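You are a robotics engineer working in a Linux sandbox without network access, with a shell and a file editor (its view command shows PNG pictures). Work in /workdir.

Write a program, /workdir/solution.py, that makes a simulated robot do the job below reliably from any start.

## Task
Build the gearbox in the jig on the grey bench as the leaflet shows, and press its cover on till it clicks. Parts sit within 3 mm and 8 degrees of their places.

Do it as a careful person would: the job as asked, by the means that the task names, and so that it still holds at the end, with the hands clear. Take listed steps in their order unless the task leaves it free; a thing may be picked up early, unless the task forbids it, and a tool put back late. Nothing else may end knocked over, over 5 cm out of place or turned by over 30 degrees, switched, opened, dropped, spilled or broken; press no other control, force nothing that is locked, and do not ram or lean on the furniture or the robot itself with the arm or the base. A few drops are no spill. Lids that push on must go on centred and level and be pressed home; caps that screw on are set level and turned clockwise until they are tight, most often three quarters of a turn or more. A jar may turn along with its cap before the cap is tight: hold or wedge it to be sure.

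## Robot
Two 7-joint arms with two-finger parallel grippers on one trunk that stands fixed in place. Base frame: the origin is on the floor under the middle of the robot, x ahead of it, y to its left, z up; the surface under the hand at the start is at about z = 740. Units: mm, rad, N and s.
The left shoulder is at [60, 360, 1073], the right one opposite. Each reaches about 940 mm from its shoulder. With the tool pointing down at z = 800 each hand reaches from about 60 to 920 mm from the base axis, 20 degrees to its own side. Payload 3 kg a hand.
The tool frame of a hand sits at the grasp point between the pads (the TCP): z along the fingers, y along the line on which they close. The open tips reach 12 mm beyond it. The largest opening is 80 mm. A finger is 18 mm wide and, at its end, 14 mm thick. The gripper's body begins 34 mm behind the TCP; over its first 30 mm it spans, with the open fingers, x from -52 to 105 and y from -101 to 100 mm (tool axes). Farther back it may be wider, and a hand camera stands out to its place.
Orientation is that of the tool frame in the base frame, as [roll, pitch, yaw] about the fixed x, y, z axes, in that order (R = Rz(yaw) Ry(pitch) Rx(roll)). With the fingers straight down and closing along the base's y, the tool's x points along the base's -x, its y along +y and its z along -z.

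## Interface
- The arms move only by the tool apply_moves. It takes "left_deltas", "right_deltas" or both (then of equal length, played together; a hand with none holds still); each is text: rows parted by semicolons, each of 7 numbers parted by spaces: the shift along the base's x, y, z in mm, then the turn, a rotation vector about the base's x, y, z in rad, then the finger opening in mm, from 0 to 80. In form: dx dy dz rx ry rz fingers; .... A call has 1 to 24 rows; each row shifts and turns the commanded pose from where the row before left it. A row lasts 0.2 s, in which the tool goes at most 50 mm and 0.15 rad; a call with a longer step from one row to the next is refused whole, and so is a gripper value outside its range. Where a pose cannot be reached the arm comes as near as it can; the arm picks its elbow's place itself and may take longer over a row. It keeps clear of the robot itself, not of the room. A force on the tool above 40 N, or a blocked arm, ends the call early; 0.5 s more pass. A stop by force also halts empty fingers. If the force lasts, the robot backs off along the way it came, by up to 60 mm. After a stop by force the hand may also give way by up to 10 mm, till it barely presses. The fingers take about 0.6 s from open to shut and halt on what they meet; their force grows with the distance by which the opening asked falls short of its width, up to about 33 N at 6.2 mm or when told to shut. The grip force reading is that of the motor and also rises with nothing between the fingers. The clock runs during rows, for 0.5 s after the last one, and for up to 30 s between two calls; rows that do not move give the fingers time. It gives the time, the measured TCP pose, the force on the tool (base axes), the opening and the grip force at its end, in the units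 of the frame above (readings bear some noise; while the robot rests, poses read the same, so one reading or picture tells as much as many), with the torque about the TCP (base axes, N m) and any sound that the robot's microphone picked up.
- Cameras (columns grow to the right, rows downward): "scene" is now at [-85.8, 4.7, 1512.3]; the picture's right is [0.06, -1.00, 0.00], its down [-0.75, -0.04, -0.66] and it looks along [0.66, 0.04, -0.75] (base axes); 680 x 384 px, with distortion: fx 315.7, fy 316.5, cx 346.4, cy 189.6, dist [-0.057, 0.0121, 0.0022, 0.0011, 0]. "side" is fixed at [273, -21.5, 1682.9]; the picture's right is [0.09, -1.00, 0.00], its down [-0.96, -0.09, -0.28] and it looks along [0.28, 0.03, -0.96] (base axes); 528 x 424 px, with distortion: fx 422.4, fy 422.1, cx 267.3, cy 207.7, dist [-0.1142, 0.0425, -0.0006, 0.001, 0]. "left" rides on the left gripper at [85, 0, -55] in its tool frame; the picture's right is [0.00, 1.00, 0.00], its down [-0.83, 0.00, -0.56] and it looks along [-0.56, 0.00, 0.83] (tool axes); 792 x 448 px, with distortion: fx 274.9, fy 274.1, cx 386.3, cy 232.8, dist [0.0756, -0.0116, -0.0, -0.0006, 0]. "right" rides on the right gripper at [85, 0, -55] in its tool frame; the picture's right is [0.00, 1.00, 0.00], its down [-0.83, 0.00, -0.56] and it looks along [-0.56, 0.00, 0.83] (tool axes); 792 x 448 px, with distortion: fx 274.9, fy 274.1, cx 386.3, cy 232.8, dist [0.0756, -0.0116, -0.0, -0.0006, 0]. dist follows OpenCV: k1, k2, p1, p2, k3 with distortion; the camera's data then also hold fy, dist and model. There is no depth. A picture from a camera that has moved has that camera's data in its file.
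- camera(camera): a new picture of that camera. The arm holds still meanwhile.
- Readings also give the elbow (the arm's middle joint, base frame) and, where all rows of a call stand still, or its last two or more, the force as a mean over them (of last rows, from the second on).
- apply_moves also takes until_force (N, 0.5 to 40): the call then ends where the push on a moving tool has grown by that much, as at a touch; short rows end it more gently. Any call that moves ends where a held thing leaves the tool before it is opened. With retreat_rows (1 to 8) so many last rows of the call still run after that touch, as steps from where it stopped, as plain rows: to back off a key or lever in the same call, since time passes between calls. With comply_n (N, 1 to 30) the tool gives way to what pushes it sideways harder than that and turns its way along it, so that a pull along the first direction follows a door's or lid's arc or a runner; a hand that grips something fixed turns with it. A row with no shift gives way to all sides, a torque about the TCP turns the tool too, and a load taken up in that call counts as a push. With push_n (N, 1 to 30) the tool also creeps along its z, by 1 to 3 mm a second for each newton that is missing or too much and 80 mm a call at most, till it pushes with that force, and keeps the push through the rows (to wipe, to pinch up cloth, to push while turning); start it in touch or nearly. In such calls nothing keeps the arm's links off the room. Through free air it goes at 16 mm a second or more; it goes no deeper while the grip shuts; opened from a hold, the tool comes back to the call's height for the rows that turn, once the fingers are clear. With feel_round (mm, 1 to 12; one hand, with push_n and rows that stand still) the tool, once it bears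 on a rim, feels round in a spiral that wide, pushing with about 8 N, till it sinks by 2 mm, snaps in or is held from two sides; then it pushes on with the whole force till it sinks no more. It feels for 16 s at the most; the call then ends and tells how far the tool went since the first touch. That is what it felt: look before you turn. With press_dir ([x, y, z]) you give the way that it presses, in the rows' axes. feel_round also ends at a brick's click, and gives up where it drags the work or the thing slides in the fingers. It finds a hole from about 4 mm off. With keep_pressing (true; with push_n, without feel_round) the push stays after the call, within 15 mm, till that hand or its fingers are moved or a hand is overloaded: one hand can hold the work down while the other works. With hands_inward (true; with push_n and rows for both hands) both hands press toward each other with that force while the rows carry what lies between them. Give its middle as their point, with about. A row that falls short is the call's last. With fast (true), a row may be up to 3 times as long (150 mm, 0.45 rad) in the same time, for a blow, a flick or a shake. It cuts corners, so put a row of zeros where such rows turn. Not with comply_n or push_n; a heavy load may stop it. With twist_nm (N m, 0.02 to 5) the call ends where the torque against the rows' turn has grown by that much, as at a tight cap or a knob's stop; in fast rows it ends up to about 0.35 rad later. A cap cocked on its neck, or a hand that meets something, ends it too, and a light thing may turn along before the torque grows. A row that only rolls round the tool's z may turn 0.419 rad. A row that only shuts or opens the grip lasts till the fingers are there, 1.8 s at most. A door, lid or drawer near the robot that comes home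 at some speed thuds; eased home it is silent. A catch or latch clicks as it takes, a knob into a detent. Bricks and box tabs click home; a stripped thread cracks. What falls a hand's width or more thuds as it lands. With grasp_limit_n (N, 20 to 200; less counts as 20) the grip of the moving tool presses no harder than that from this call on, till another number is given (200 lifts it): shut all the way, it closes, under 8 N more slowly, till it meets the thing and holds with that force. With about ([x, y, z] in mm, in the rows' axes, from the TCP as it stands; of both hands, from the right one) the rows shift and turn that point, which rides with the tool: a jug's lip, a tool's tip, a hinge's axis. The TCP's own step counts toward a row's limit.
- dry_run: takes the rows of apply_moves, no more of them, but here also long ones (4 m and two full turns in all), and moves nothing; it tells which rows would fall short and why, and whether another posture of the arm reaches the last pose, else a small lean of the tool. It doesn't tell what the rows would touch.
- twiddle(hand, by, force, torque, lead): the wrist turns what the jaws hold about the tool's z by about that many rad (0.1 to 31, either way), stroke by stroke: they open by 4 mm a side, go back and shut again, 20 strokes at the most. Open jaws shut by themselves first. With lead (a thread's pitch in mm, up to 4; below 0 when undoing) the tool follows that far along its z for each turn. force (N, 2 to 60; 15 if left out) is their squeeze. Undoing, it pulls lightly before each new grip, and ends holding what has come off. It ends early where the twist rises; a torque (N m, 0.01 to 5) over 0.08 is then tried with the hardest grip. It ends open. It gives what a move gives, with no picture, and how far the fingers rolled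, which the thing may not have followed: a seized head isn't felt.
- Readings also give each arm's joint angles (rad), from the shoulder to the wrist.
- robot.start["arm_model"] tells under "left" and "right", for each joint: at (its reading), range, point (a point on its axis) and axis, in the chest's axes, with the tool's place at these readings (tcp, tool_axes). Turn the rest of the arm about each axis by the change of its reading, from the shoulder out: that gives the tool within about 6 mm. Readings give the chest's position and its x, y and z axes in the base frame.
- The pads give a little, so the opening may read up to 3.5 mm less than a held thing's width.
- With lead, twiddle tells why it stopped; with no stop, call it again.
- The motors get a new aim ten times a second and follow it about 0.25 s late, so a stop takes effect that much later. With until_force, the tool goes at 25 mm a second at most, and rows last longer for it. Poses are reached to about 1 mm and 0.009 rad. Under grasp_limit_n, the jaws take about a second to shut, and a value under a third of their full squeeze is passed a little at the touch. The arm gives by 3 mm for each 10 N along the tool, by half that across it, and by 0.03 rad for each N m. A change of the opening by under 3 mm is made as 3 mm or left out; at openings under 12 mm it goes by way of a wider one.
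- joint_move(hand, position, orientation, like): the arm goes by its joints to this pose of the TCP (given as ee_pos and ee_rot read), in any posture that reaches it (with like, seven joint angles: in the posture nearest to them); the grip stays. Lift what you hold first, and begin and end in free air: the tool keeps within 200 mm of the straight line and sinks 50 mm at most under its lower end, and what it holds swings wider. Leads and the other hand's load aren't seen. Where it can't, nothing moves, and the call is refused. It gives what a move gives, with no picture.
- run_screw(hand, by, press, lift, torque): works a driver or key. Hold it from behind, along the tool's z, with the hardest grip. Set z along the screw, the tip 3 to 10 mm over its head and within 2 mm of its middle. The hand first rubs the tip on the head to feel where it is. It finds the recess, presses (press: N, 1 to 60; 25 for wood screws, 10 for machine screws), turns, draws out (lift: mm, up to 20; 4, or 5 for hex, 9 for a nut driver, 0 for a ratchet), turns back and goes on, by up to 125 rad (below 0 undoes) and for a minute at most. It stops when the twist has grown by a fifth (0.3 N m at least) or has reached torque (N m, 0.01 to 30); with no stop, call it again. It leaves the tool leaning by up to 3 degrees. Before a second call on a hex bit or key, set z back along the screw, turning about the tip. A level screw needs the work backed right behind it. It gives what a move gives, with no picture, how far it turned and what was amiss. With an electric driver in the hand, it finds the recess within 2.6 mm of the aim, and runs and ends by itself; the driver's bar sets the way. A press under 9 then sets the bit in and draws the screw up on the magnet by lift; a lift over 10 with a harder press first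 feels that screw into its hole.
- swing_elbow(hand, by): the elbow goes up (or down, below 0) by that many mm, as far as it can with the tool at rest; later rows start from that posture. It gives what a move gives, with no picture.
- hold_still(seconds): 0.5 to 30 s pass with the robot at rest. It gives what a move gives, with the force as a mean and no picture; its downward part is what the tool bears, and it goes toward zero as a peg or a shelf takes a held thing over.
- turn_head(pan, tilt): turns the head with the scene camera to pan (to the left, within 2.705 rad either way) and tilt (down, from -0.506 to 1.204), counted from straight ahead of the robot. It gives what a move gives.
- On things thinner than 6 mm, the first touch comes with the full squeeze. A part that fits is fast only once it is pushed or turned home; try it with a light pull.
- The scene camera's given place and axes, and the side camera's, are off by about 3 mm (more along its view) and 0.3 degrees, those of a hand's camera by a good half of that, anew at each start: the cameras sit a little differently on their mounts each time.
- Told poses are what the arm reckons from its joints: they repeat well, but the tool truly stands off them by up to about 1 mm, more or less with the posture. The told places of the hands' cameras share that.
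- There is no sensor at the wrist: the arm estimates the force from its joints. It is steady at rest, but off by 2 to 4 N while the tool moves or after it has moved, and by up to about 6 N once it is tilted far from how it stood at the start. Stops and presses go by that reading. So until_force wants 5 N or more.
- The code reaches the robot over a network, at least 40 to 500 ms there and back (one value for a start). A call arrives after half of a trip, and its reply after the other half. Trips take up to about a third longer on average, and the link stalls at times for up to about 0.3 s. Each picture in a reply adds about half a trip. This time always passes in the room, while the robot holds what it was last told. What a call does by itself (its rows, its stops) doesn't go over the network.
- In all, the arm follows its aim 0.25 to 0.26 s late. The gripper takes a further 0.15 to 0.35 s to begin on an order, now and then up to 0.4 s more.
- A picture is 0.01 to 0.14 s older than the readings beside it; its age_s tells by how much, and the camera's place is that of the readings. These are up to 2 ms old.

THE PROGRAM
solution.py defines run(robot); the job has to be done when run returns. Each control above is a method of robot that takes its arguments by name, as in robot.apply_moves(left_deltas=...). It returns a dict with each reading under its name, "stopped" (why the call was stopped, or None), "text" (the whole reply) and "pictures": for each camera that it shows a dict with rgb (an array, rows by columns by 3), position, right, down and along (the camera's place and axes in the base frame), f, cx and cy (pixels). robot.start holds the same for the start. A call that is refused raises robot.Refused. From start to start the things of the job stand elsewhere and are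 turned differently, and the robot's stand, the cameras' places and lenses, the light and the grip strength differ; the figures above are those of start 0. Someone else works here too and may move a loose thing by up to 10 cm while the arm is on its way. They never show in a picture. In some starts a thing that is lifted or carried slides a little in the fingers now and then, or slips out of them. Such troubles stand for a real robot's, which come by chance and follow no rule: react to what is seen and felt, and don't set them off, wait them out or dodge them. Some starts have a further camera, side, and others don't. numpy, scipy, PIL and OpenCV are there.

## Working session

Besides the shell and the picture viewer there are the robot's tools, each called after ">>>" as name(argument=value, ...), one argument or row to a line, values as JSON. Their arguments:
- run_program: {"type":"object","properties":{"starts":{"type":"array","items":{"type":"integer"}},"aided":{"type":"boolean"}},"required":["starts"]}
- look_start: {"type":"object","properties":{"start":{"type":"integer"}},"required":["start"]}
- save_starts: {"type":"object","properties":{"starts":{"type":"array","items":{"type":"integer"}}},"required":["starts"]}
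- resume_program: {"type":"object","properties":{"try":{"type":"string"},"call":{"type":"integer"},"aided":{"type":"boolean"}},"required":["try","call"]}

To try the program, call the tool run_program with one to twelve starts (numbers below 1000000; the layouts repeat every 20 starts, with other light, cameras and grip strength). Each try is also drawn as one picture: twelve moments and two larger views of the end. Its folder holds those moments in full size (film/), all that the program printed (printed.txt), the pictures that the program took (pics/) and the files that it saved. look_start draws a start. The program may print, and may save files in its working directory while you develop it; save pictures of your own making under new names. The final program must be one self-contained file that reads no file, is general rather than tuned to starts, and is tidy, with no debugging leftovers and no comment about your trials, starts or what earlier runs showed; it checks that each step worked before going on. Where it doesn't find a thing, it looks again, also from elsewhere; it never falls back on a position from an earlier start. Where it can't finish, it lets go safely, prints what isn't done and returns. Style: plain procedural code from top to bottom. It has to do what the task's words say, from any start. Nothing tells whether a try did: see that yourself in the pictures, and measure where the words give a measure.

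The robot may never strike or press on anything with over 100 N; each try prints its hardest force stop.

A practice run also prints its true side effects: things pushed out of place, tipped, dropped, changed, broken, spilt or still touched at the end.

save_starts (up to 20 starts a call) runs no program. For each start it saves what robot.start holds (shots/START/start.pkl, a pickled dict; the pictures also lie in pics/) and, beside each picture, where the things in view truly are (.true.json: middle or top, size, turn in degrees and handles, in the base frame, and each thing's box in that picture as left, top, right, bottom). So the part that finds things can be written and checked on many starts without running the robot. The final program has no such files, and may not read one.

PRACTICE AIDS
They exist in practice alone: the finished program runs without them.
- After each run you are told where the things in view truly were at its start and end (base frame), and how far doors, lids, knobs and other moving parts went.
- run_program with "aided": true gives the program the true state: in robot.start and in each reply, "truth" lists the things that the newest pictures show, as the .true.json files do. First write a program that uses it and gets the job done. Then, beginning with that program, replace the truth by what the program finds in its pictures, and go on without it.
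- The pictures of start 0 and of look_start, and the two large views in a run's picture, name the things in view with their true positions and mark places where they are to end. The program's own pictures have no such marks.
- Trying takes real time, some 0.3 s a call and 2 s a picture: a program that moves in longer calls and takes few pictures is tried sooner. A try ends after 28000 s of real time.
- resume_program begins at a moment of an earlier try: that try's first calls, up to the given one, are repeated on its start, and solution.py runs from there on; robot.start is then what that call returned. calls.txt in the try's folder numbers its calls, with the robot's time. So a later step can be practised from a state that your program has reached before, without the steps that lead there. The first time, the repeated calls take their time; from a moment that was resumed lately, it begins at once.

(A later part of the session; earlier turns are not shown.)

View /tmp/a.png

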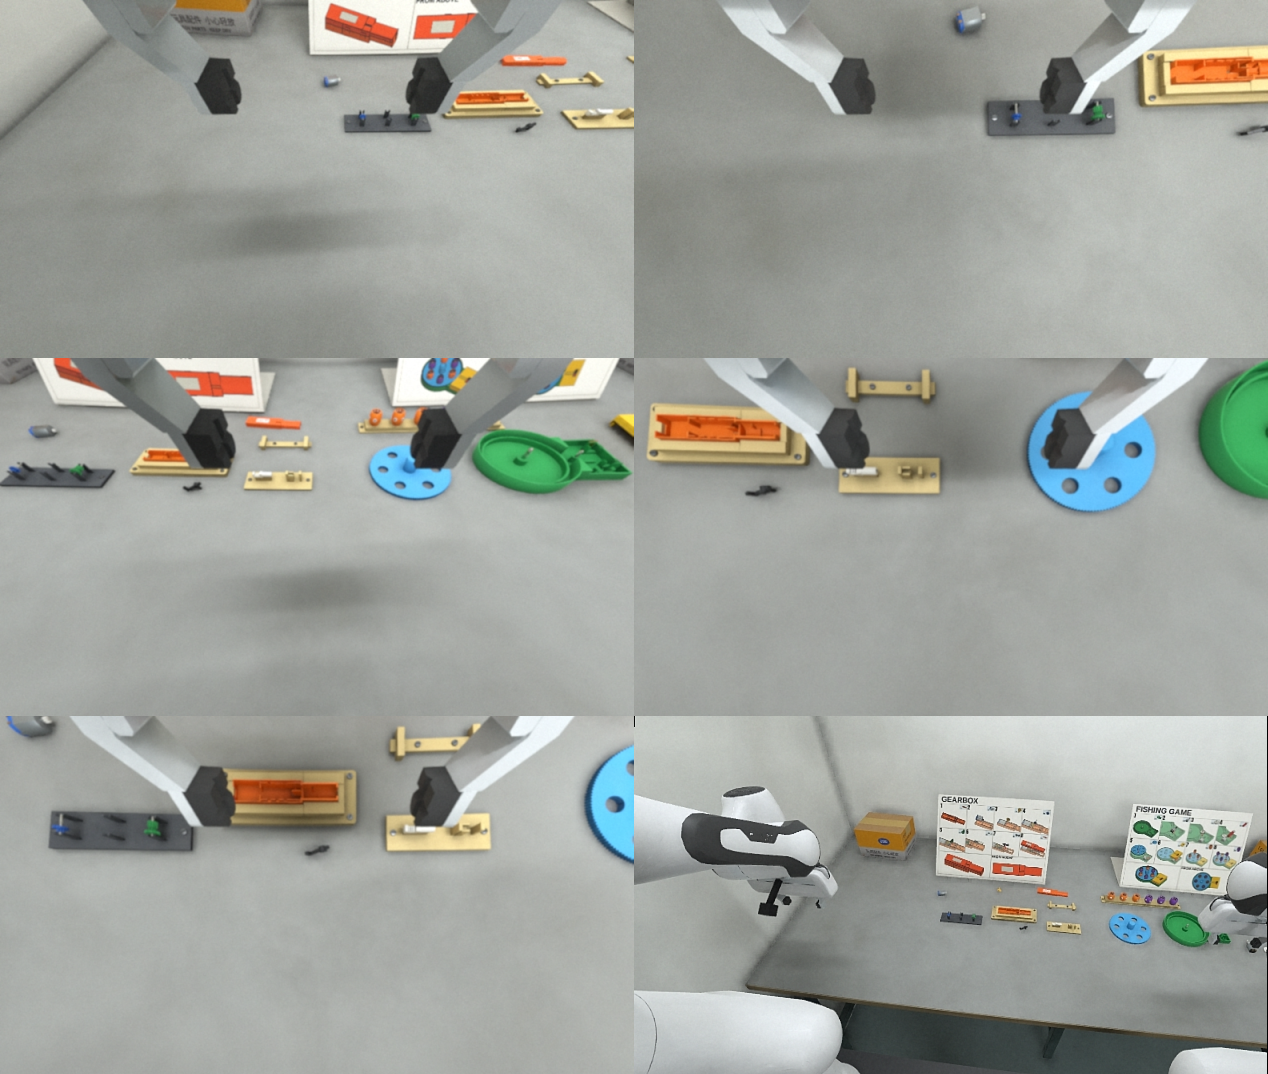

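```bash
cd /workdir && ls -la . dev && cat dev/core.py
```

```text
.:
total 56
drwxr-xr-x  8 agent agent  4096 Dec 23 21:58 .
drwxr-xr-x 22 root  root   4096 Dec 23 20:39 ..
drwxr-xr-x  2 agent agent  4096 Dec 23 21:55 dev
drwxr-xr-x  2 agent agent  4096 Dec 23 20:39 pics
drwxr-xr-x 40 agent agent  4096 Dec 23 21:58 runs
drwxr-xr-x 22 agent agent  4096 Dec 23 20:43 shots
-rw-r--r--  1 agent agent 24309 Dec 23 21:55 solution.py
drwxr-xr-x  3 agent agent  4096 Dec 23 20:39 start0
drwxr-xr-x  2 agent agent  4096 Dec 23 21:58 survey

dev:
total 100
drwxr-xr-x 2 agent agent  4096 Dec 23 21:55 .
drwxr-xr-x 8 agent agent  4096 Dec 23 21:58 ..
-rw-r--r-- 1 agent agent  2751 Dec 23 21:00 bundle.pkl
-rw-r--r-- 1 agent agent  2236 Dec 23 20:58 bundle.py
-rw-r--r-- 1 agent agent  3813 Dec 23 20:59 bundle2.py
-rw-r--r-- 1 agent agent 14220 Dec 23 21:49 core.py
-rw-r--r-- 1 agent agent  2283 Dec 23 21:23 dbg.py
-rw-r--r-- 1 agent agent  2758 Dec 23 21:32 e1.py
-rw-r--r-- 1 agent agent   916 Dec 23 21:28 e2.py
-rw-r--r-- 1 agent agent   933 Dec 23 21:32 e3.py
-rw-r--r-- 1 agent agent  2324 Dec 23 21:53 e4.py
-rw-r--r-- 1 agent agent   856 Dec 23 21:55 e5.py
-rw-r--r-- 1 agent agent  1586 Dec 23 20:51 geo.py
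-rw-r--r-- 1 agent agent  2311 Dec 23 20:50 lib0.py
-rw-r--r-- 1 agent agent   761 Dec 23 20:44 mont.py
-rw-r--r-- 1 agent agent  4192 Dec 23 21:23 motion.py
-rw-r--r-- 1 agent agent  6840 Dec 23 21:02 shape.py
-rw-r--r-- 1 agent agent   526 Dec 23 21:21 show.py
-rw-r--r-- 1 agent agent  1014 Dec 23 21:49 tune.py
-rw-r--r-- 1 agent agent  1927 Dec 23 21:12 viz.py
import cv2
import numpy as np
from scipy.spatial import ConvexHull
from scipy.spatial.transform import Rotation


# ---------------------------------------------------------------- frames

def shift(x=0.0, y=0.0, z=0.0):
    frame = np.eye(4)
    frame[:3, 3] = x, y, z
    return frame


def spin(vector):
    frame = np.eye(4)
    frame[:3, :3] = Rotation.from_rotvec(vector).as_matrix()
    return frame


def turn(axis, degrees):
    return spin(np.radians(degrees) * np.eye(3)["xyz".index(axis)])


def inverse(frame):
    return np.linalg.inv(frame)


def carry(frame, points):
    return np.asarray(points, float) @ frame[:3, :3].T + frame[:3, 3]


def nudged(frame, step):
    """The frame shifted by step[:3] (mm) and turned by step[3:] (rad) in its own axes."""
    return frame @ shift(*step[:3]) @ spin(step[3:])


def difference(frame, other):
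    """The step that nudges frame to other."""
    between = inverse(frame) @ other
    return np.r_[between[:3, 3], Rotation.from_matrix(between[:3, :3]).as_rotvec()]


def unit(vectors):
    return vectors / np.maximum(np.linalg.norm(vectors, axis=-1, keepdims=True), 1e-9)


def heading(vector):
    return np.degrees(np.arctan2(vector[1], vector[0]))


# ---------------------------------------------------------------- shapes

def solid(colour, corners):
    """A convex piece of a model. Pieces without a colour only hide what is behind them."""
    planes = np.unique(ConvexHull(corners).equations.round(6), axis=0)
    return {"colour": colour, "corners": corners, "planes": planes}


def block(colour, xs, ys, zs):
    return solid(colour, np.array([[x, y, z] for x in xs for y in ys for z in zs], float))


def rod(colour, axis, ends, radius, flat=99.0, sides=20):
    angles = (np.arange(sides) + 0.5) * 2 * np.pi / sides
    corners = np.array([[end, radius * np.cos(a), np.clip(radius * np.sin(a), -flat, flat)]
                        for end in ends for a in angles])
    return solid(colour, corners if axis == "x" else corners[:, [1, 0, 2]])


def gear(colour, *wheels):
    return [rod(colour, "y", ends, radius) for ends, radius in wheels] + [rod("steel", "y", (-10, 10), 0.75, sides=8)]


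def placed(model, frame):
    """The model's pieces, moved by frame."""
    back = inverse(frame)
    return [{"colour": piece["colour"], "corners": carry(frame, piece["corners"]), "planes": piece["planes"] @ back}
            for piece in model]


def both_sides(colour, xs, ys, zs):
    return [block(colour, xs, side * np.array(ys), zs) for side in (1, -1)]


MODELS = {
    "motor": [rod("blue", "x", (-14.9, -10.7), 10, 7.5, 32), rod("steel", "x", (-10.7, 9.7), 10, 7.5, 32),
              rod("steel", "x", (12, 16), 2.6, sides=12)],
    "crown gear": gear("yellow", ((4.0, 6.2), 6.9), ((-5.3, 4.0), 3.2)),
    "spur gear": gear("blue", ((-4.7, -2.4), 4.9), ((-7.5, -4.7), 2.4)),
    "cam gear": gear("green", ((-7.6, -5.1), 5.85), ((-5.1, -1.5), 3.1), ((-1.5, 4.6), 4.0)),
    "plunger": [rod("white", "x", (-15, 0), 3.8), block("white", (0, 4), (-3.4, 3.4), (-3.7, 3.5)),
                block("white", (4, 12.6), (-3.25, 3.25), (-3.7, -0.2)),
                block("white", (12.6, 15), (-3.25, 3.25), (-3.7, 2.7))],
    "lever": [rod("black", "y", (-3.2, 3.2), 3.65), block("black", (-8.5, 18.6), (-1.75, 1.75), (-1.75, 1.75)),
              block("black", (14.3, 18.6), (-1.75, 1.75), (0, 7.9)),
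              block("black", (-1.8, 1.8), (-1.75, 1.75), (-9.4, 0))],
    "cover": [block("orange", (-54.9, 17.2), (-12, 12), (0, 8.5)),
              solid("orange", np.array([[x, side * y, z] for x in (10, 54.9) for side in (1, -1)
                                        for y, z in ((9.4, 0), (9.4, 4.6), (7, 8.3), (3.5, 9.4))]))],
}

# The housing's frame lies in the middle of its rim: x toward the narrow end, z up.
HOUSING = [block("orange", (-54.8, 17.3), (-11.8, 11.8), (-12, 0)), block("orange", (0, 54.8), (-9.2, 9.2), (-12, 0))]
JIG = [block("", (-66, 66), (-24, 24), (-12, -4)), block("", (-56, -52), (-5.5, 5.5), (-12, 0.2)),
       block("", (52, 56), (-5.5, 5.5), (-12, 0.2))]


# ---------------------------------------------------------------- cameras

DOWN = turn("y", 180)
TIP = 12.4
MOUNT = shift(85, 0, -55) @ turn("y", -34.2) @ turn("z", 90)

# Straight edges of a finger's black pad as its hand's camera sees them; y counts from the pad's face.
PAD_EDGES = [((8.9, 8.0, 9.33), (8.9, 2.0, 9.33)), ((-7.22, 0.06, 10.85), (-8.78, 0.33, 9.31)),
             ((-8.76, -0.09, 1.85), (-8.85, 0.04, -4.15)), ((-8.76, 1.25, -5.53), (-8.23, 6.75, -5.95)),
             ((-5.87, 7.92, -6.05), (4.62, 7.89, -6.11)), ((8.87, 9.34, -2.83), (8.75, 9.36, 7.26))]


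def project(view, points):
    local = carry(view["from_world"], points)
    depth = np.maximum(local[..., 2], 1.0)
    x, y = local[..., 0] / depth, local[..., 1] / depth
    k1, k2, p1, p2, k3 = view["dist"]
    r2 = np.minimum(x * x + y * y, 4.0)
    k = 1 + r2 * (k1 + r2 * (k2 + r2 * k3))
    return np.stack([view["f"] * (x * k + 2 * p1 * x * y + p2 * (r2 + 2 * x * x)) + view["cx"],
                     view["fy"] * (y * k + p1 * (r2 + 2 * y * y) + 2 * p2 * x * y) + view["cy"]], -1)


def in_picture(view, pixels, margin=3):
    rows, columns = view["rgb"].shape[:2]
    return np.all((pixels >= margin) & (pixels < [columns - margin, rows - margin]), axis=-1)


def sample(image, pixels):
    pixels = pixels.astype(np.float32)
    return cv2.remap(image, pixels[..., 0], pixels[..., 1], cv2.INTER_CUBIC)


def fingers(gap):
    return (both_sides("", (-9.3, 9.3), (gap / 2 - 0.2, gap / 2 + 14), (-6.3, 11.4))
            + both_sides("", (-11, 11), (gap / 2 + 4, gap / 2 + 28), (-34, -6.3)))


def make_view(picture, camera, blockers=()):
    view = {key: picture[key] for key in ("rgb", "f", "fy", "cx", "cy", "dist")}
    view.update(camera=camera, from_world=inverse(camera), blockers=list(blockers), maps={})
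    return view


COLOUR_WEIGHTS = {"blue": (-1, 0, 1), "green": (-0.5, 1, -0.5), "yellow": (0.5, 0.5, -1), "orange": (1, -1, 0),
                  "black": (-1 / 3, -1 / 3, -1 / 3), "white": (0, 0, 1), "steel": (1 / 3, 1 / 3, 1 / 3)}


def colour_map(view, colour):
    """A picture that is brighter on things of this colour than around them."""
    if colour not in view["maps"]:
        view["maps"][colour] = view["rgb"].astype(np.float32) @ np.array(COLOUR_WEIGHTS[colour], np.float32)
    return view["maps"][colour]


def find_edges(image, pixels, normals, reach, sign=1):
    """Where the image drops most along each normal (sign 0: changes most): offsets in pixels, and the drops."""
    steps = np.arange(-reach - 1.5, reach + 1.6, 0.5)
    line = pixels[:, None] + steps[None, :, None] * normals[:, None]
    across = normals[:, None, ::-1] * [-1, 1]
    profile = sum(sample(image, line + k * across) for k in (-1, 0, 1)) / 3
    drop = (profile[:, :-4] + profile[:, 1:-3] - profile[:, 3:-1] - profile[:, 4:]) / 2
    drop = sign * drop if sign else np.abs(drop)
    steps = steps[2:-2]
    best = np.argmax((drop * np.exp(-0.5 * (steps / (1.2 * reach)) ** 2))[:, 1:-1], axis=1) + 1
    before, peak, after = (drop[np.arange(len(pixels)), best + k] for k in (-1, 0, 1))
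    fine = np.clip(0.5 * (before - after) / np.minimum(before - 2 * peak + after, -1e-6), -1, 1)
    return steps[best] + 0.5 * fine, peak


def first_hits(pieces, origin, rays):
    """The index of the piece that each ray meets first, or -1."""
    nearest, which = np.full(len(rays), np.inf), np.full(len(rays), -1)
    for index, piece in enumerate(pieces):
        planes = piece["planes"]
        slope = rays @ planes[:, :3].T
        reach = -(planes[:, :3] @ origin + planes[:, 3]) / np.where(np.abs(slope) < 1e-12, 1e-12, slope)
        enter = np.where(slope < 0, reach, -np.inf).max(axis=1)
        hit = (enter < np.where(slope >= 0, reach, np.inf).min(axis=1)) & (enter > 0) & (enter < nearest)
        nearest[hit], which[hit] = enter[hit], index
    return which


def outline(model, frame, view, around, spacing):
    """Points along the model's visible outline: places, normals in the picture, colours inside and outside."""
    pieces = placed(model, frame) + view["blockers"] + list(around)
    eye = view["camera"][:3, 3]
    starts, ends, owners = [], [], []
    for index, piece in enumerate(pieces[:len(model)]):
        if piece["colour"]:
            ring = cv2.convexHull(project(view, piece["corners"]).astype(np.float32), returnPoints=False).ravel()
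            starts.append(piece["corners"][ring])
            ends.append(piece["corners"][np.roll(ring, -1)])
            owners += [index] * len(ring)
    starts, ends, owners = np.vstack(starts), np.vstack(ends), np.array(owners)
    lengths = np.linalg.norm(ends - starts, axis=1)
    marks = np.arange(spacing / 2, lengths.sum(), spacing)
    edge = np.searchsorted(np.cumsum(lengths), marks)
    along = unit(ends - starts)[edge]
    points = ends[edge] - along * (np.cumsum(lengths)[edge] - marks)[:, None]
    owners = owners[edge]
    middles = np.array([piece["corners"].mean(axis=0) for piece in pieces[:len(model)]])
    outward = unit(np.cross(along, points - eye))
    outward *= np.sign(np.sum(outward * (points - middles[owners]), axis=1))[:, None]
    inside, beside, beyond = first_hits(
        pieces, eye, np.vstack([points + step * outward - eye for step in (-0.05, 0.1, 0.6)])).reshape(3, -1)
    colours = np.array([piece["colour"] for piece in pieces] + [""])
    pixels = project(view, points)
    keep = ((inside == owners) & (colours[beside] != colours[owners]) & (colours[beside] == colours[beyond])
            & in_picture(view, pixels))
    normals = unit(project(view, points + 0.01 * along) - pixels)[:, ::-1] * [-1, 1]
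    normals *= np.sign(np.sum(normals * (project(view, points + 0.01 * outward) - pixels), axis=1))[:, None]
    return points[keep], normals[keep], colours[owners][keep], colours[beside][keep]


def edge_misfits(model, frame, view, around, reach, spacing):
    """For each outline point: how far off its edge is seen (px), how sure that is, and how a nudge moves it."""
    points, normals, inner, outer = outline(model, frame, view, around, spacing)
    pixels = project(view, points)
    misfits, weights = np.zeros(len(points)), np.zeros(len(points))
    for colour, other in set(zip(inner, outer)):
        chosen = (inner == colour) & (outer == other)
        if colour != "steel":
            image, sign, trust = colour_map(view, colour), 1, 1.0
        elif other == "blue":
            image, sign, trust = colour_map(view, other), -1, 1.0
        else:
            image, sign, trust = colour_map(view, colour), 0, 0.5
        misfits[chosen], drops = find_edges(image, pixels[chosen], normals[chosen], reach, sign)
        weights[chosen] = trust * np.clip((drops - 5) / 12, 0, 1)
    local = carry(inverse(frame), points)
    slopes = np.stack([np.sum(normals * (project(view, carry(nudged(frame, step), local)) - pixels), axis=1) / 1e-3
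                       for step in 1e-3 * np.eye(6)], axis=1)
    return misfits, weights, slopes, inner != "steel"


def fit(model, guess, views, leeway, reaches=(6, 4, 2.5, 2, 2), around=(), spacing=0.6, start=None):
    """Lays the model's outline on the edges in the views.

    leeway: how far the frame may differ from the guess along (mm) and about (degrees) its own axes.
    Returns the frame and the share of the outline that lies on edges.
    """
    stiffness = np.diag(1 / (np.array(leeway, float) * np.r_[1, 1, 1, np.radians([1, 1, 1])]) ** 2)
    frame, share = guess if start is None else start, 0.0
    for reach in reaches:
        misfits, weights, slopes, coloured = map(np.concatenate, zip(*[
            edge_misfits(model, frame, view, around, reach, spacing) for view in views]))
        if coloured.sum() < 8:
            return frame, 0.0
        drift, step = difference(guess, frame), np.zeros(6)
        for width in (reach, reach / 2, reach / 4):
            trust = weights / (1 + ((misfits - slopes @ step) / width) ** 2)
            step = np.linalg.solve(slopes.T * trust @ slopes + stiffness, slopes.T * trust @ misfits - stiffness @ drift)
        frame = nudged(frame, step)
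        share = np.mean((weights * (np.abs(misfits - slopes @ step) < 1.0))[coloured])
    return frame, share


def pad_misfits(picture, mount, gap, reach):
    """How far the pads' edges are seen off their expected places, how sure that is, and how a nudge moves them."""
    view = make_view(picture, mount)
    starts, ends = (np.array(PAD_EDGES)[:, k] + [0, gap / 2, 0] for k in (0, 1))
    points = np.vstack(np.linspace(starts, ends, 7))
    along = np.tile(ends - starts, (7, 1))
    points, along = np.vstack([points, points * [1, -1, 1]]), np.vstack([-along, along * [1, -1, 1]])
    pixels = project(view, points)
    normals = unit(project(view, points + 0.001 * along) - pixels)[:, ::-1] * [1, -1]
    misfits, drops = find_edges(colour_map(view, "black"), pixels, normals, reach)
    slopes = np.stack([np.sum(normals * (project(make_view(picture, nudged(mount, step)), points) - pixels), axis=1)
                       for step in 1e-3 * np.eye(6)], axis=1) / 1e-3
    return misfits, np.clip((drops - 5) / 15, 0, 1), slopes


def fit_mount(shots):
    """The camera's true place on the hand, from pictures of the fingers at known openings, and how well it fits."""
    stiffness = np.diag(0.1 / np.r_[2, 2, 5, np.radians([0.3, 0.3, 0.3])] ** 2)
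    results = []
    for depth in (0, -5, 5):
        mount = MOUNT @ shift(z=depth)
        for reach in (10, 7, 4, 2, 2):
            misfits, weights, slopes = map(np.concatenate, zip(*[
                pad_misfits(picture, mount, gap, reach) for picture, gap in shots]))
            drift, step = difference(MOUNT, mount), np.zeros(6)
            for width in (reach, reach / 2, reach / 5):
                trust = weights / (1 + ((misfits - slopes @ step) / width) ** 2)
                step = np.linalg.solve(slopes.T * trust @ slopes + stiffness,
                                       slopes.T * trust @ misfits - stiffness @ drift)
            mount = nudged(mount, step)
        results.append((mount, np.mean(weights * (np.abs(misfits) < 0.6))))
    return max(results, key=lambda result: result[1])
```

```bash
cd /workdir && cat dev/motion.py dev/dbg.py dev/e1.py
```

```text
# ---------------------------------------------------------------- moving

state = {}


def tool(hand):
    frame = shift(*state["readings"][hand + "_ee_pos"])
    frame[:3, :3] = Rotation.from_euler("xyz", state["readings"][hand + "_ee_rot"]).as_matrix()
    return frame


def opening(hand):
    return state["readings"][hand + "_finger_gap"]


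def rows_to(start, end, gap, pace):
    travel = end[:3, 3] - start[:3, 3]
    twist = Rotation.from_matrix(end[:3, :3] @ start[:3, :3].T).as_rotvec()
    count = int(max(1, np.ceil(np.linalg.norm(travel) / pace), np.ceil(np.linalg.norm(twist) / 0.14)))
    return [[*travel / count, *twist / count, gap]] * count


def as_text(rows):
    return "; ".join(" ".join("%.5f" % value for value in row) for row in rows)


def play(hand, rows, **options):
    for first in range(0, len(rows), 24):
        state["readings"] = state["robot"].apply_moves(**{hand + "_deltas": as_text(rows[first:first + 24])}, **options)
        if state["readings"]["stopped"]:
            return False
    return True


def go(hand, *frames, pace=45.0, **options):
    """Moves through the frames in straight lines. Returns whether the hand got there unhindered."""
    rows, start, gap = [], state["aim"][hand], state["gap"][hand]
    if np.any(np.abs(difference(start, tool(hand))) > [1.5] * 3 + [0.015] * 3):
        start = tool(hand)
    for frame in frames:
        rows += rows_to(start, frame, gap, pace)
        start = frame
    arrived = play(hand, rows + [[0] * 6 + [gap]], **options)
    arrived = arrived and np.all(np.abs(difference(start, tool(hand))) < [4] * 3 + [0.04] * 3)
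    state["aim"][hand] = start if arrived else tool(hand)
    return arrived


def wrist_angle(hand, frame):
    """How far the wrist is turned from the middle of its range at this pose, in degrees."""
    side = 1 if hand == "left" else -1
    bearing = heading(frame[:3, 3] - [60, 360 * side, 0])
    return (heading(frame[:3, 1]) - 90 - bearing + 45 * side + 180) % 360 - 180


def swing(hand, start, end):
    """Frames on the way from start to end, such that the wrist turns within its range."""
    first, last = wrist_angle(hand, start), wrist_angle(hand, end)
    frames = []
    for share in (1 / 3, 2 / 3):
        frame = shift(*(start[:3, 3] + share * (end[:3, 3] - start[:3, 3]))) @ DOWN
        frames.append(frame @ turn("z", wrist_angle(hand, frame) - first - share * (last - first)))
    return (frames if abs(last - first) > 90 else []) + [end]


def settle(hand, held, goal, within):
    """Brings held (a frame in the tool's axes) to goal, to within so many mm along the goal's axes.

    The joints move in small steps, so slightly different aims are tried till one lands well.
    """
    bias = np.zeros(6)
    for attempt in range(30):
        dither = state["random"].uniform(-1, 1, 6) * [0.2, 0.2, 0.2, 0.005, 0.005, 0.005] * (attempt > 0)
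        if not go(hand, nudged(goal, bias + dither) @ inverse(held), pace=8):
            return False
        error = difference(goal, tool(hand) @ held)
        state['log'].append(error)
        if np.all(np.abs(error[:3]) <= np.array(within) * (1 + attempt / 20)):
            return True
        bias = np.clip(bias - error / (attempt + 3), *np.outer([-1, 1], [1.5] * 3 + [0.015] * 3))
    return False


def grip(hand, gap):
    state["gap"][hand] = gap
    play(hand, [[0] * 6 + [gap]] * 2)
    return opening(hand)


def take_picture(hand):
    return state["robot"].camera(camera=hand)["pictures"][hand]


def look(hand):
    return make_view(take_picture(hand), tool(hand) @ state["mount"][hand], placed(fingers(opening(hand)), tool(hand)))


def upright(x, y, z, yaw=0.0):
    return shift(x, y, z) @ turn("z", yaw) @ DOWN


def calibrate(hand):
    shots = []
    for gap in (80, 25):
        grip(hand, gap)
        shots.append((take_picture(hand), opening(hand)))
    state["mount"][hand], share = fit_mount(shots)
    return share


def begin(robot):
    state.clear()
    state.update(robot=robot, readings=robot.start, gap={"left": 80.0, "right": 80.0}, mount={}, log=[],
                 random=np.random.default_rng(0))
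    state["aim"] = {hand: tool(hand) for hand in ("left", "right")}


import pickle
np.set_printoptions(precision=2, suppress=True, linewidth=170)
KEEP = []
def truth(name):
    for r in (state.get('pic', {}), state['readings'], state['robot'].start):
        for t in r.get('truth', []):
            if name in t['name'] and 'game' not in t['name']: return t
def dd(a, b):
    d = difference(a, b); d[3:] *= 57.3; return d
def force(h): return np.array(state['readings'][h + '_wrist_force'])
def take_picture(hand):
    state['pic'] = state["robot"].camera(camera=hand)
    return state['pic']["pictures"][hand]
def keep(tag, views, name, frame):
    KEEP.append((tag, [dict(v, maps={}) for v in views], name, frame))
    pickle.dump(KEEP, open('keep.pkl', 'wb'))
def tframe(name):
    t = truth(name); F = shift(*t['centre']) @ turn('z', t['yaw'])
    if 'crown' in name: F = F @ turn('x', t['tilt'])
    if 'lever' in name: F = F @ turn('y', t['tilt']) @ shift(-5, 0, .75)
    if 'cover' in name: F = F @ shift(0, 0, -4.5)
    if 'housing' in name: F = F @ shift(0, 0, 6)
    return F
def tprint(name, H):
    t = truth(name)
    if t: print('   truth', name, carry(inverse(H), t['centre']), t['yaw'], t['tilt'])
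def high(F, z=830):
    G = F.copy(); G[2, 3] = max(z, F[2, 3]); return G
def travel(h, F, z=830):
    ok = go(h, high(tool(h), z), *swing(h, high(tool(h), z), high(F, z)), F)
    if not ok: raise Exception('TRAVEL ' + state['readings']['text'][:300])
    return ok
def look_round(h, P, yaw, offs=((0, -50), (0, 50), (10, 0)), z=785):
    V = []
    for dx, dy in offs:
        F = shift(P[0], P[1], z) @ turn('z', yaw) @ shift(dx, dy, 0) @ DOWN
        (travel if not V else go)(h, F); V.append(look(h))
    return V
def find_housing(h, yaw=0):
    g = tframe('housing'); V = look_round(h, g[:3, 3], yaw, z=795)
    F, s = fit(HOUSING, g, V, (3, 3, 3, .05, .05, 1), around=placed(JIG, g), spacing=1.)
    print('housing', h, yaw, dd(g, F), round(s, 2)); keep('housing', V, 'housing', F)
    return F
def start_up(robot, hands=('left', 'right')):
    begin(robot)
    for h, sg in (('left', 1), ('right', -1)):
        if h in hands:
            go(h, upright(400, sg * 420, 850)); print('cal', calibrate(h))
        go(h, upright(400, sg * 500, 1000))
def park(h):
    travel(h, upright(400, 500 if h == 'left' else -500, 1000), 900)


SEAT = {'motor': shift(-37.6, 0, -3.2), 'crown gear': shift(-17.5, 0, -2.2), 'spur gear': shift(-9, 0, -2.2), 'cam gear': shift(-.5, 0, -2.2),
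        'plunger': shift(36, 0, -6) @ turn('z', 180), 'lever': shift(12.6, 5.2, -3), 'cover': shift(0, 0, 0)}
def pick(h, name, grasp, width, squeeze=3, spare=10, lee=(3, 3, 3, 3, 3, 3), final=None):
    g = tframe(name); yaw = heading(-(g @ grasp)[:3, 0])
    grip(h, 80)
    V = look_round(h, g[:3, 3], yaw, ((0, -40), (0, 40), (15, 0)), z=g[2, 3] + 35)
    F, s = fit(MODELS[name], g, V, lee); print(name, 'found', dd(g, F), round(s, 2)); keep('found', V, name, F)
    grip(h, width + spare)
    G = F @ grasp
    go(h, G @ shift(z=-15))
    n = len(state['log']); ok = settle(h, inverse(grasp), F, (.4, .4, .3)); print('  settle', ok, len(state['log']) - n, dd(F, tool(h) @ inverse(grasp)), force(h))
    held = inverse(tool(h)) @ F
    keep('before', [look(h)], name, F)
    if final is not None: held = inverse(final)
    elif 'crown' in name or 'spur' in name or 'cam' in name: held = inverse(grasp) @ shift(*(difference(inverse(grasp), held)[:3] * [1, 0, 1]))
    gap = grip(h, max(0, width - squeeze)); print('  gap', gap, state['readings'][h + '_finger_force'], force(h))
    go(h, shift(z=15) @ tool(h), pace=6); go(h, shift(z=25) @ tool(h))
    v = look(h); F2, s = fit(MODELS[name], tool(h) @ held, [v], (.5, .2, .5, 2, .1, 1) if 'gear' in name else (1, .2, 1, 2, 3, .5), spacing=.4)
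    print('  in hand', dd(tool(h) @ held, F2), round(s, 2), opening(h)); keep('hand', [v], name, F2)
    return held, inverse(tool(h)) @ F2
def put(h, name, held, H, tipz, off=(0, 0), spare=4):
    S = H @ SEAT[name] @ shift(*off)
    T = S @ inverse(held)
    R = shift(z=tipz) @ S
    print('  drop', R[2, 3] - S[2, 3])
    travel(h, shift(z=12) @ R @ inverse(held))
    v = look(h); F2, s = fit(HOUSING, H, [v], (2, 2, .05, .05, .05, 1), around=placed(JIG, H) + placed(MODELS[name], tool(h) @ held), spacing=1.)
    print('  housing again', dd(H, F2), round(s, 2))
    n = len(state['log']); ok = settle(h, held, R, (.4, .25, .5)); print('  settle', ok, len(state['log']) - n, dd(R, tool(h) @ held), force(h))
    keep('above', [look(h)], name, tool(h) @ held)
    grip(h, opening(h) + spare)
    go(h, shift(z=15) @ tool(h), pace=8); grip(h, 80)
    V = look_round(h, S[:3, 3], heading(-tool(h)[:3, 0]), ((20, -40), (20, 40), (50, 0)), z=795)
    F, s = fit(MODELS[name], S, V, (2, 2, 2, 4, 4, 4), around=placed(WALLS, H), spacing=.4)
    print('  seated', dd(H @ SEAT[name], F), round(s, 2)); keep('seated', V, name, F); tprint(name, H)
WALLS = (both_sides("", (-54.8, 17.4), (10.8, 12), (-12, 0)) + both_sides("", (17.4, 54.8), (8.1, 9.4), (-12, 0))
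         + both_sides("", (-26, 17), (8.5, 9.5), (-12, 0)))
```

```bash
cd /workdir && cat dev/e2.py dev/e3.py dev/e4.py dev/e5.py dev/viz.py dev/show.py
```

```text
def run(robot):
    start_up(robot, ('left',)); h = 'left'
    H = find_housing(h, -90)
    grasp = shift(-2, 0, TIP - 2) @ DOWN
    a, b = pick(h, 'motor', grasp, 20)
    put(h, 'motor', a, H, 6.0)
    H = find_housing(h, -90)
    t = truth('crown'); tilt = 20.5 if t['tilt'] > 10 else 3
    flip = min((0, 180), key=lambda f: abs(wrist_angle(h, tframe('crown') @ turn('z', f) @ DOWN)))
    final = shift(2, 5.1, TIP + 3.6) @ turn('z', flip) @ DOWN
    grasp = shift(2, 5.1, 3.6) @ turn('x', -tilt * 0) @ shift(0, 0, TIP) @ turn('z', flip) @ DOWN
    a, b = pick(h, 'crown gear', grasp, 2.2, spare=6)
    put(h, 'crown gear', a, H, 3.4)
    a, b = pick(h, 'spur gear', shift(2, -3.55, TIP + 2.8) @ DOWN, 2.3, spare=6)
    put(h, 'spur gear', a, H, 4.5)
    a, b = pick(h, 'cam gear', shift(2, -1.5, TIP + 2.4) @ DOWN, 12.2, spare=6)
    put(h, 'cam gear', a, H, 3.4)
    print(np.array(state['log'])[:, :3].std(0))
def run(robot):
    start_up(robot); h = 'left'
    H = find_housing(h, -90)
    a, b = pick(h, 'plunger', shift(2, 0, TIP - .5) @ turn('z', 180) @ DOWN, 7.5, spare=6)
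    put(h, 'plunger', a, H, 7.3)
    a, b = pick(h, 'lever', shift(0, 0, TIP - .5) @ DOWN, 6.4, spare=6)
    put(h, 'lever', a, H, 4.3)
    keep('all', look_round(h, carry(H, [25, 0, 0]), 0, ((0, -30), (0, 30), (60, 0)), z=790), 'lever', H @ SEAT['lever'])
    park(h); h = 'right'
    g = tframe('cover')
    V = look_round(h, g[:3, 3], 0, ((-20, -60), (-20, 60), (-20, 0)), z=795) + look_round(h, g[:3, 3], 90, ((-40, 0), (-40, 50), (0, 50), (50, 0)), z=800)
    keep('cover', V, 'cover', g)
    travel(h, upright(480, -80, 900, 0), 900)
    for yaw in (0, 90):
        go(h, upright(480, -80, 900, yaw))
        travel('left', shift(480, 120, 1000) @ turn('z', -90) @ turn('y', -56) @ DOWN, 1000)
        keep('hand%d' % yaw, [look('left')], 'housing', tool(h))
def run(robot):
    begin(robot); park('left'); h = 'right'
    travel(h, upright(400, -420, 850), 900); calibrate(h)
    grip(h, 80)
    H = find_housing(h, 90)
    g = tframe('cover'); V = look_round(h, g[:3, 3], 0, ((-20, -60), (-20, 60), (-10, 0)), z=795)
    F, s = fit(MODELS['cover'], g, V, [3] * 6, spacing=1); print(dd(g, F), s)
    grasp = shift(-3, 0, 1) @ turn('x', 9) @ shift(z=TIP) @ turn('z', 180) @ DOWN
    travel(h, shift(-40, 0, 25) @ F @ grasp); grip(h, 32); go(h, shift(0, 0, 13) @ F @ grasp); settle(h, inverse(grasp), F, (.5, .5, .5)); print(force(h), tool(h))
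    print('gap', grip(h, 20), force(h)); go(h, shift(-5, 0, 20) @ tool(h), pace=6); go(h, shift(-50, 0, 30) @ tool(h))
    a = inverse(shift(-3, 0, TIP + 1) @ turn('z', 180) @ DOWN)
    v = look(h); F2, s = fit(MODELS['cover'], tool(h) @ a, [v], (1, .3, 2, 5, 3, 1), spacing=1); print('in hand', dd(tool(h) @ a, F2), s); keep('hand', [v], 'cover', F2)
    a = inverse(tool(h)) @ F2
    R = H @ shift(z=3)
    travel(h, shift(z=15) @ R @ inverse(a))
    settle(h, a, R, (.4, .3, .6)); keep('above', [look(h)], 'cover', tool(h) @ a)
    go(h, shift(z=-6) @ tool(h), until_force=5); print('set', dd(H, tool(h) @ a), force(h), state['readings']['text'])
    grip(h, 32); go(h, shift(z=30) @ tool(h)); grip(h, 80)
    V = look_round(h, H[:3, 3], 0, ((-20, -50), (-20, 50), (0, 0)), z=795)
    F, s = fit(MODELS['cover'], H, V, (2, 2, 2, 2, 2, 2), spacing=1); print('lies', dd(H, F), s); keep('lies', V, 'cover', F); tprint('cover', H); tprint('housing', H)
    grip(h, 0)
    travel(h, H @ shift(-3, 0, TIP + 16) @ turn('z', 180) @ DOWN)
    go(h, shift(z=-12) @ tool(h), until_force=5); print('touch', tool(h)[2, 3] - H[2, 3] - TIP, force(h))
    for n in (6, 10, 15, 20, 25, 30):
        play(h, [[0] * 7] * 6, push_n=n); r = state['readings']
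        print(n, tool(h)[2, 3] - H[2, 3] - TIP, force(h), {k: v for k, v in r.items() if 'sound' in k or 'hear' in k}, r['stopped'], 'click' in r['text'])
        if 'click' in r['text']: print(r['text'], list(r))
    go(h, shift(z=30) @ tool(h)); grip(h, 80)
    V = look_round(h, H[:3, 3], 0, ((-20, -50), (-20, 50), (0, 0)), z=795)
    F, s = fit(MODELS['cover'], H, V, (2, 2, 2, 2, 2, 2), spacing=1); print('pressed', dd(H, F), s); keep('pressed', V, 'cover', F); tprint('cover', H)
    park(h)
def run(robot):
    begin(robot)
    V = []; T = {}
    def shot(h):
        V.append(dict(look(h), hand=h, tool=tool(h)))
        for t in state['pic'].get('truth', []): T[t['name']] = t
    for h, s in (('left', 1), ('right', -1)):
        go(h, upright(400, s * 420, 1000))
    for h, s in (('left', 1), ('right', -1)):
        go(h, upright(400, s * 420, 850)); calibrate(h); grip(h, 80)
        go(h, upright(430, s * 260, 950)); shot(h)
        go(h, shift(590, s * 260, 900) @ turn('y', 30) @ DOWN); shot(h)
        go(h, shift(590, s * 60, 900) @ turn('y', 30) @ DOWN); shot(h)
        go(h, upright(430, s * 60, 950)); shot(h)
        go(h, upright(400, s * 500, 1000))
    p = robot.camera(camera='scene')
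    for t in p.get('truth', []): T[t['name']] = t
    pickle.dump((V, T, p['pictures']['scene'], state['mount']), open('survey.pkl', 'wb'))
import sys; sys.path.insert(0,'/workdir/dev')
import numpy as np, cv2
import core
from core import *
np.set_printoptions(precision=2, suppress=True, linewidth=170)
def zoom(view, target, w, h, s, marks=(), gamma=.75, right=None):
    """Virtual view centred on target with s px/mm; marks = list of (points, rgb)."""
    t=np.asarray(target,float); eye=view['camera'][:3,3]; d=t-eye; n=unit(d)
    r=unit(np.cross(n,[0,0,1.])) if right is None else unit(np.asarray(right,float)-n*(n@np.asarray(right,float)))
    dn=np.cross(n,r)
    U,V=np.meshgrid((np.arange(int(w*s))+.5)/s-w/2,(np.arange(int(h*s))+.5)/s-h/2)
    im=sample(view['rgb'],project(view,t+U[...,None]*r+V[...,None]*dn))
    im=(255*(im/255.)**gamma).astype(np.uint8)
    for P,c in marks:
        if len(P)==0: continue
        Q=np.asarray(P)-eye; Q=Q*(d@d)/(Q@d)[:,None]-d
        for a,b in zip((Q@r+w/2)*s-.5,(Q@dn+h/2)*s-.5):
            if 0<=a<im.shape[1]-1 and 0<=b<im.shape[0]-1: im[int(round(b)),int(round(a))]=c
    return im
def over(view, model, frame, w, h, s, around=(), target=None, **k):
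    P=outline(model,frame,view,around,2.5/s)[0]
    return zoom(view, frame[:3,3] if target is None else target, w,h,s,[(P,(0,255,255))],**k)
def flat(view, frame, w, h, s, gamma=.75):
    U,V=np.meshgrid((np.arange(int(w*s))+.5)/s-w/2,h/2-(np.arange(int(h*s))+.5)/s)
    im=sample(view['rgb'],project(view,carry(frame,np.stack([U,V,0*U],-1))))
    return (255*(im/255.)**gamma).astype(np.uint8)
def sheet(ims,cols,out='/tmp/a.png',labels=None):
    H=max(i.shape[0] for i in ims); W=max(i.shape[1] for i in ims)
    ims=[np.ascontiguousarray(np.pad(i,((0,H-i.shape[0]),(0,W-i.shape[1]),(0,0)))[:,:,::-1]) for i in ims]
    if labels:
        for i,l in zip(ims,labels): cv2.putText(i,str(l),(3,14),0,0.45,(0,255,255),1)
    while len(ims)%cols: ims.append(ims[0]*0)
    cv2.imwrite(out,np.vstack([np.hstack(ims[i:i+cols]) for i in range(0,len(ims),cols)]))
import sys; sys.path.insert(0,'/workdir/dev')
from viz import *
import pickle
K=pickle.load(open(sys.argv[1]+'/keep.pkl','rb'))
ims=[];lab=[]
sel=sys.argv[2:]
for i,(tag,V,name,F) in enumerate(K):
    if name=='housing' or not any(all(w in tag+' '+name for w in s.split('+')) for s in sel): continue
    for v in V:
        e={'motor':50,'cover':130,'plunger':44,'lever':40}.get(name,34)
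        ims.append(over(v,MODELS[name],F,e,e*.8,330/e,right=-v['camera'][:3,0])); lab.append(f'{i} {tag} {name}')
sheet(ims,4,labels=lab)
```

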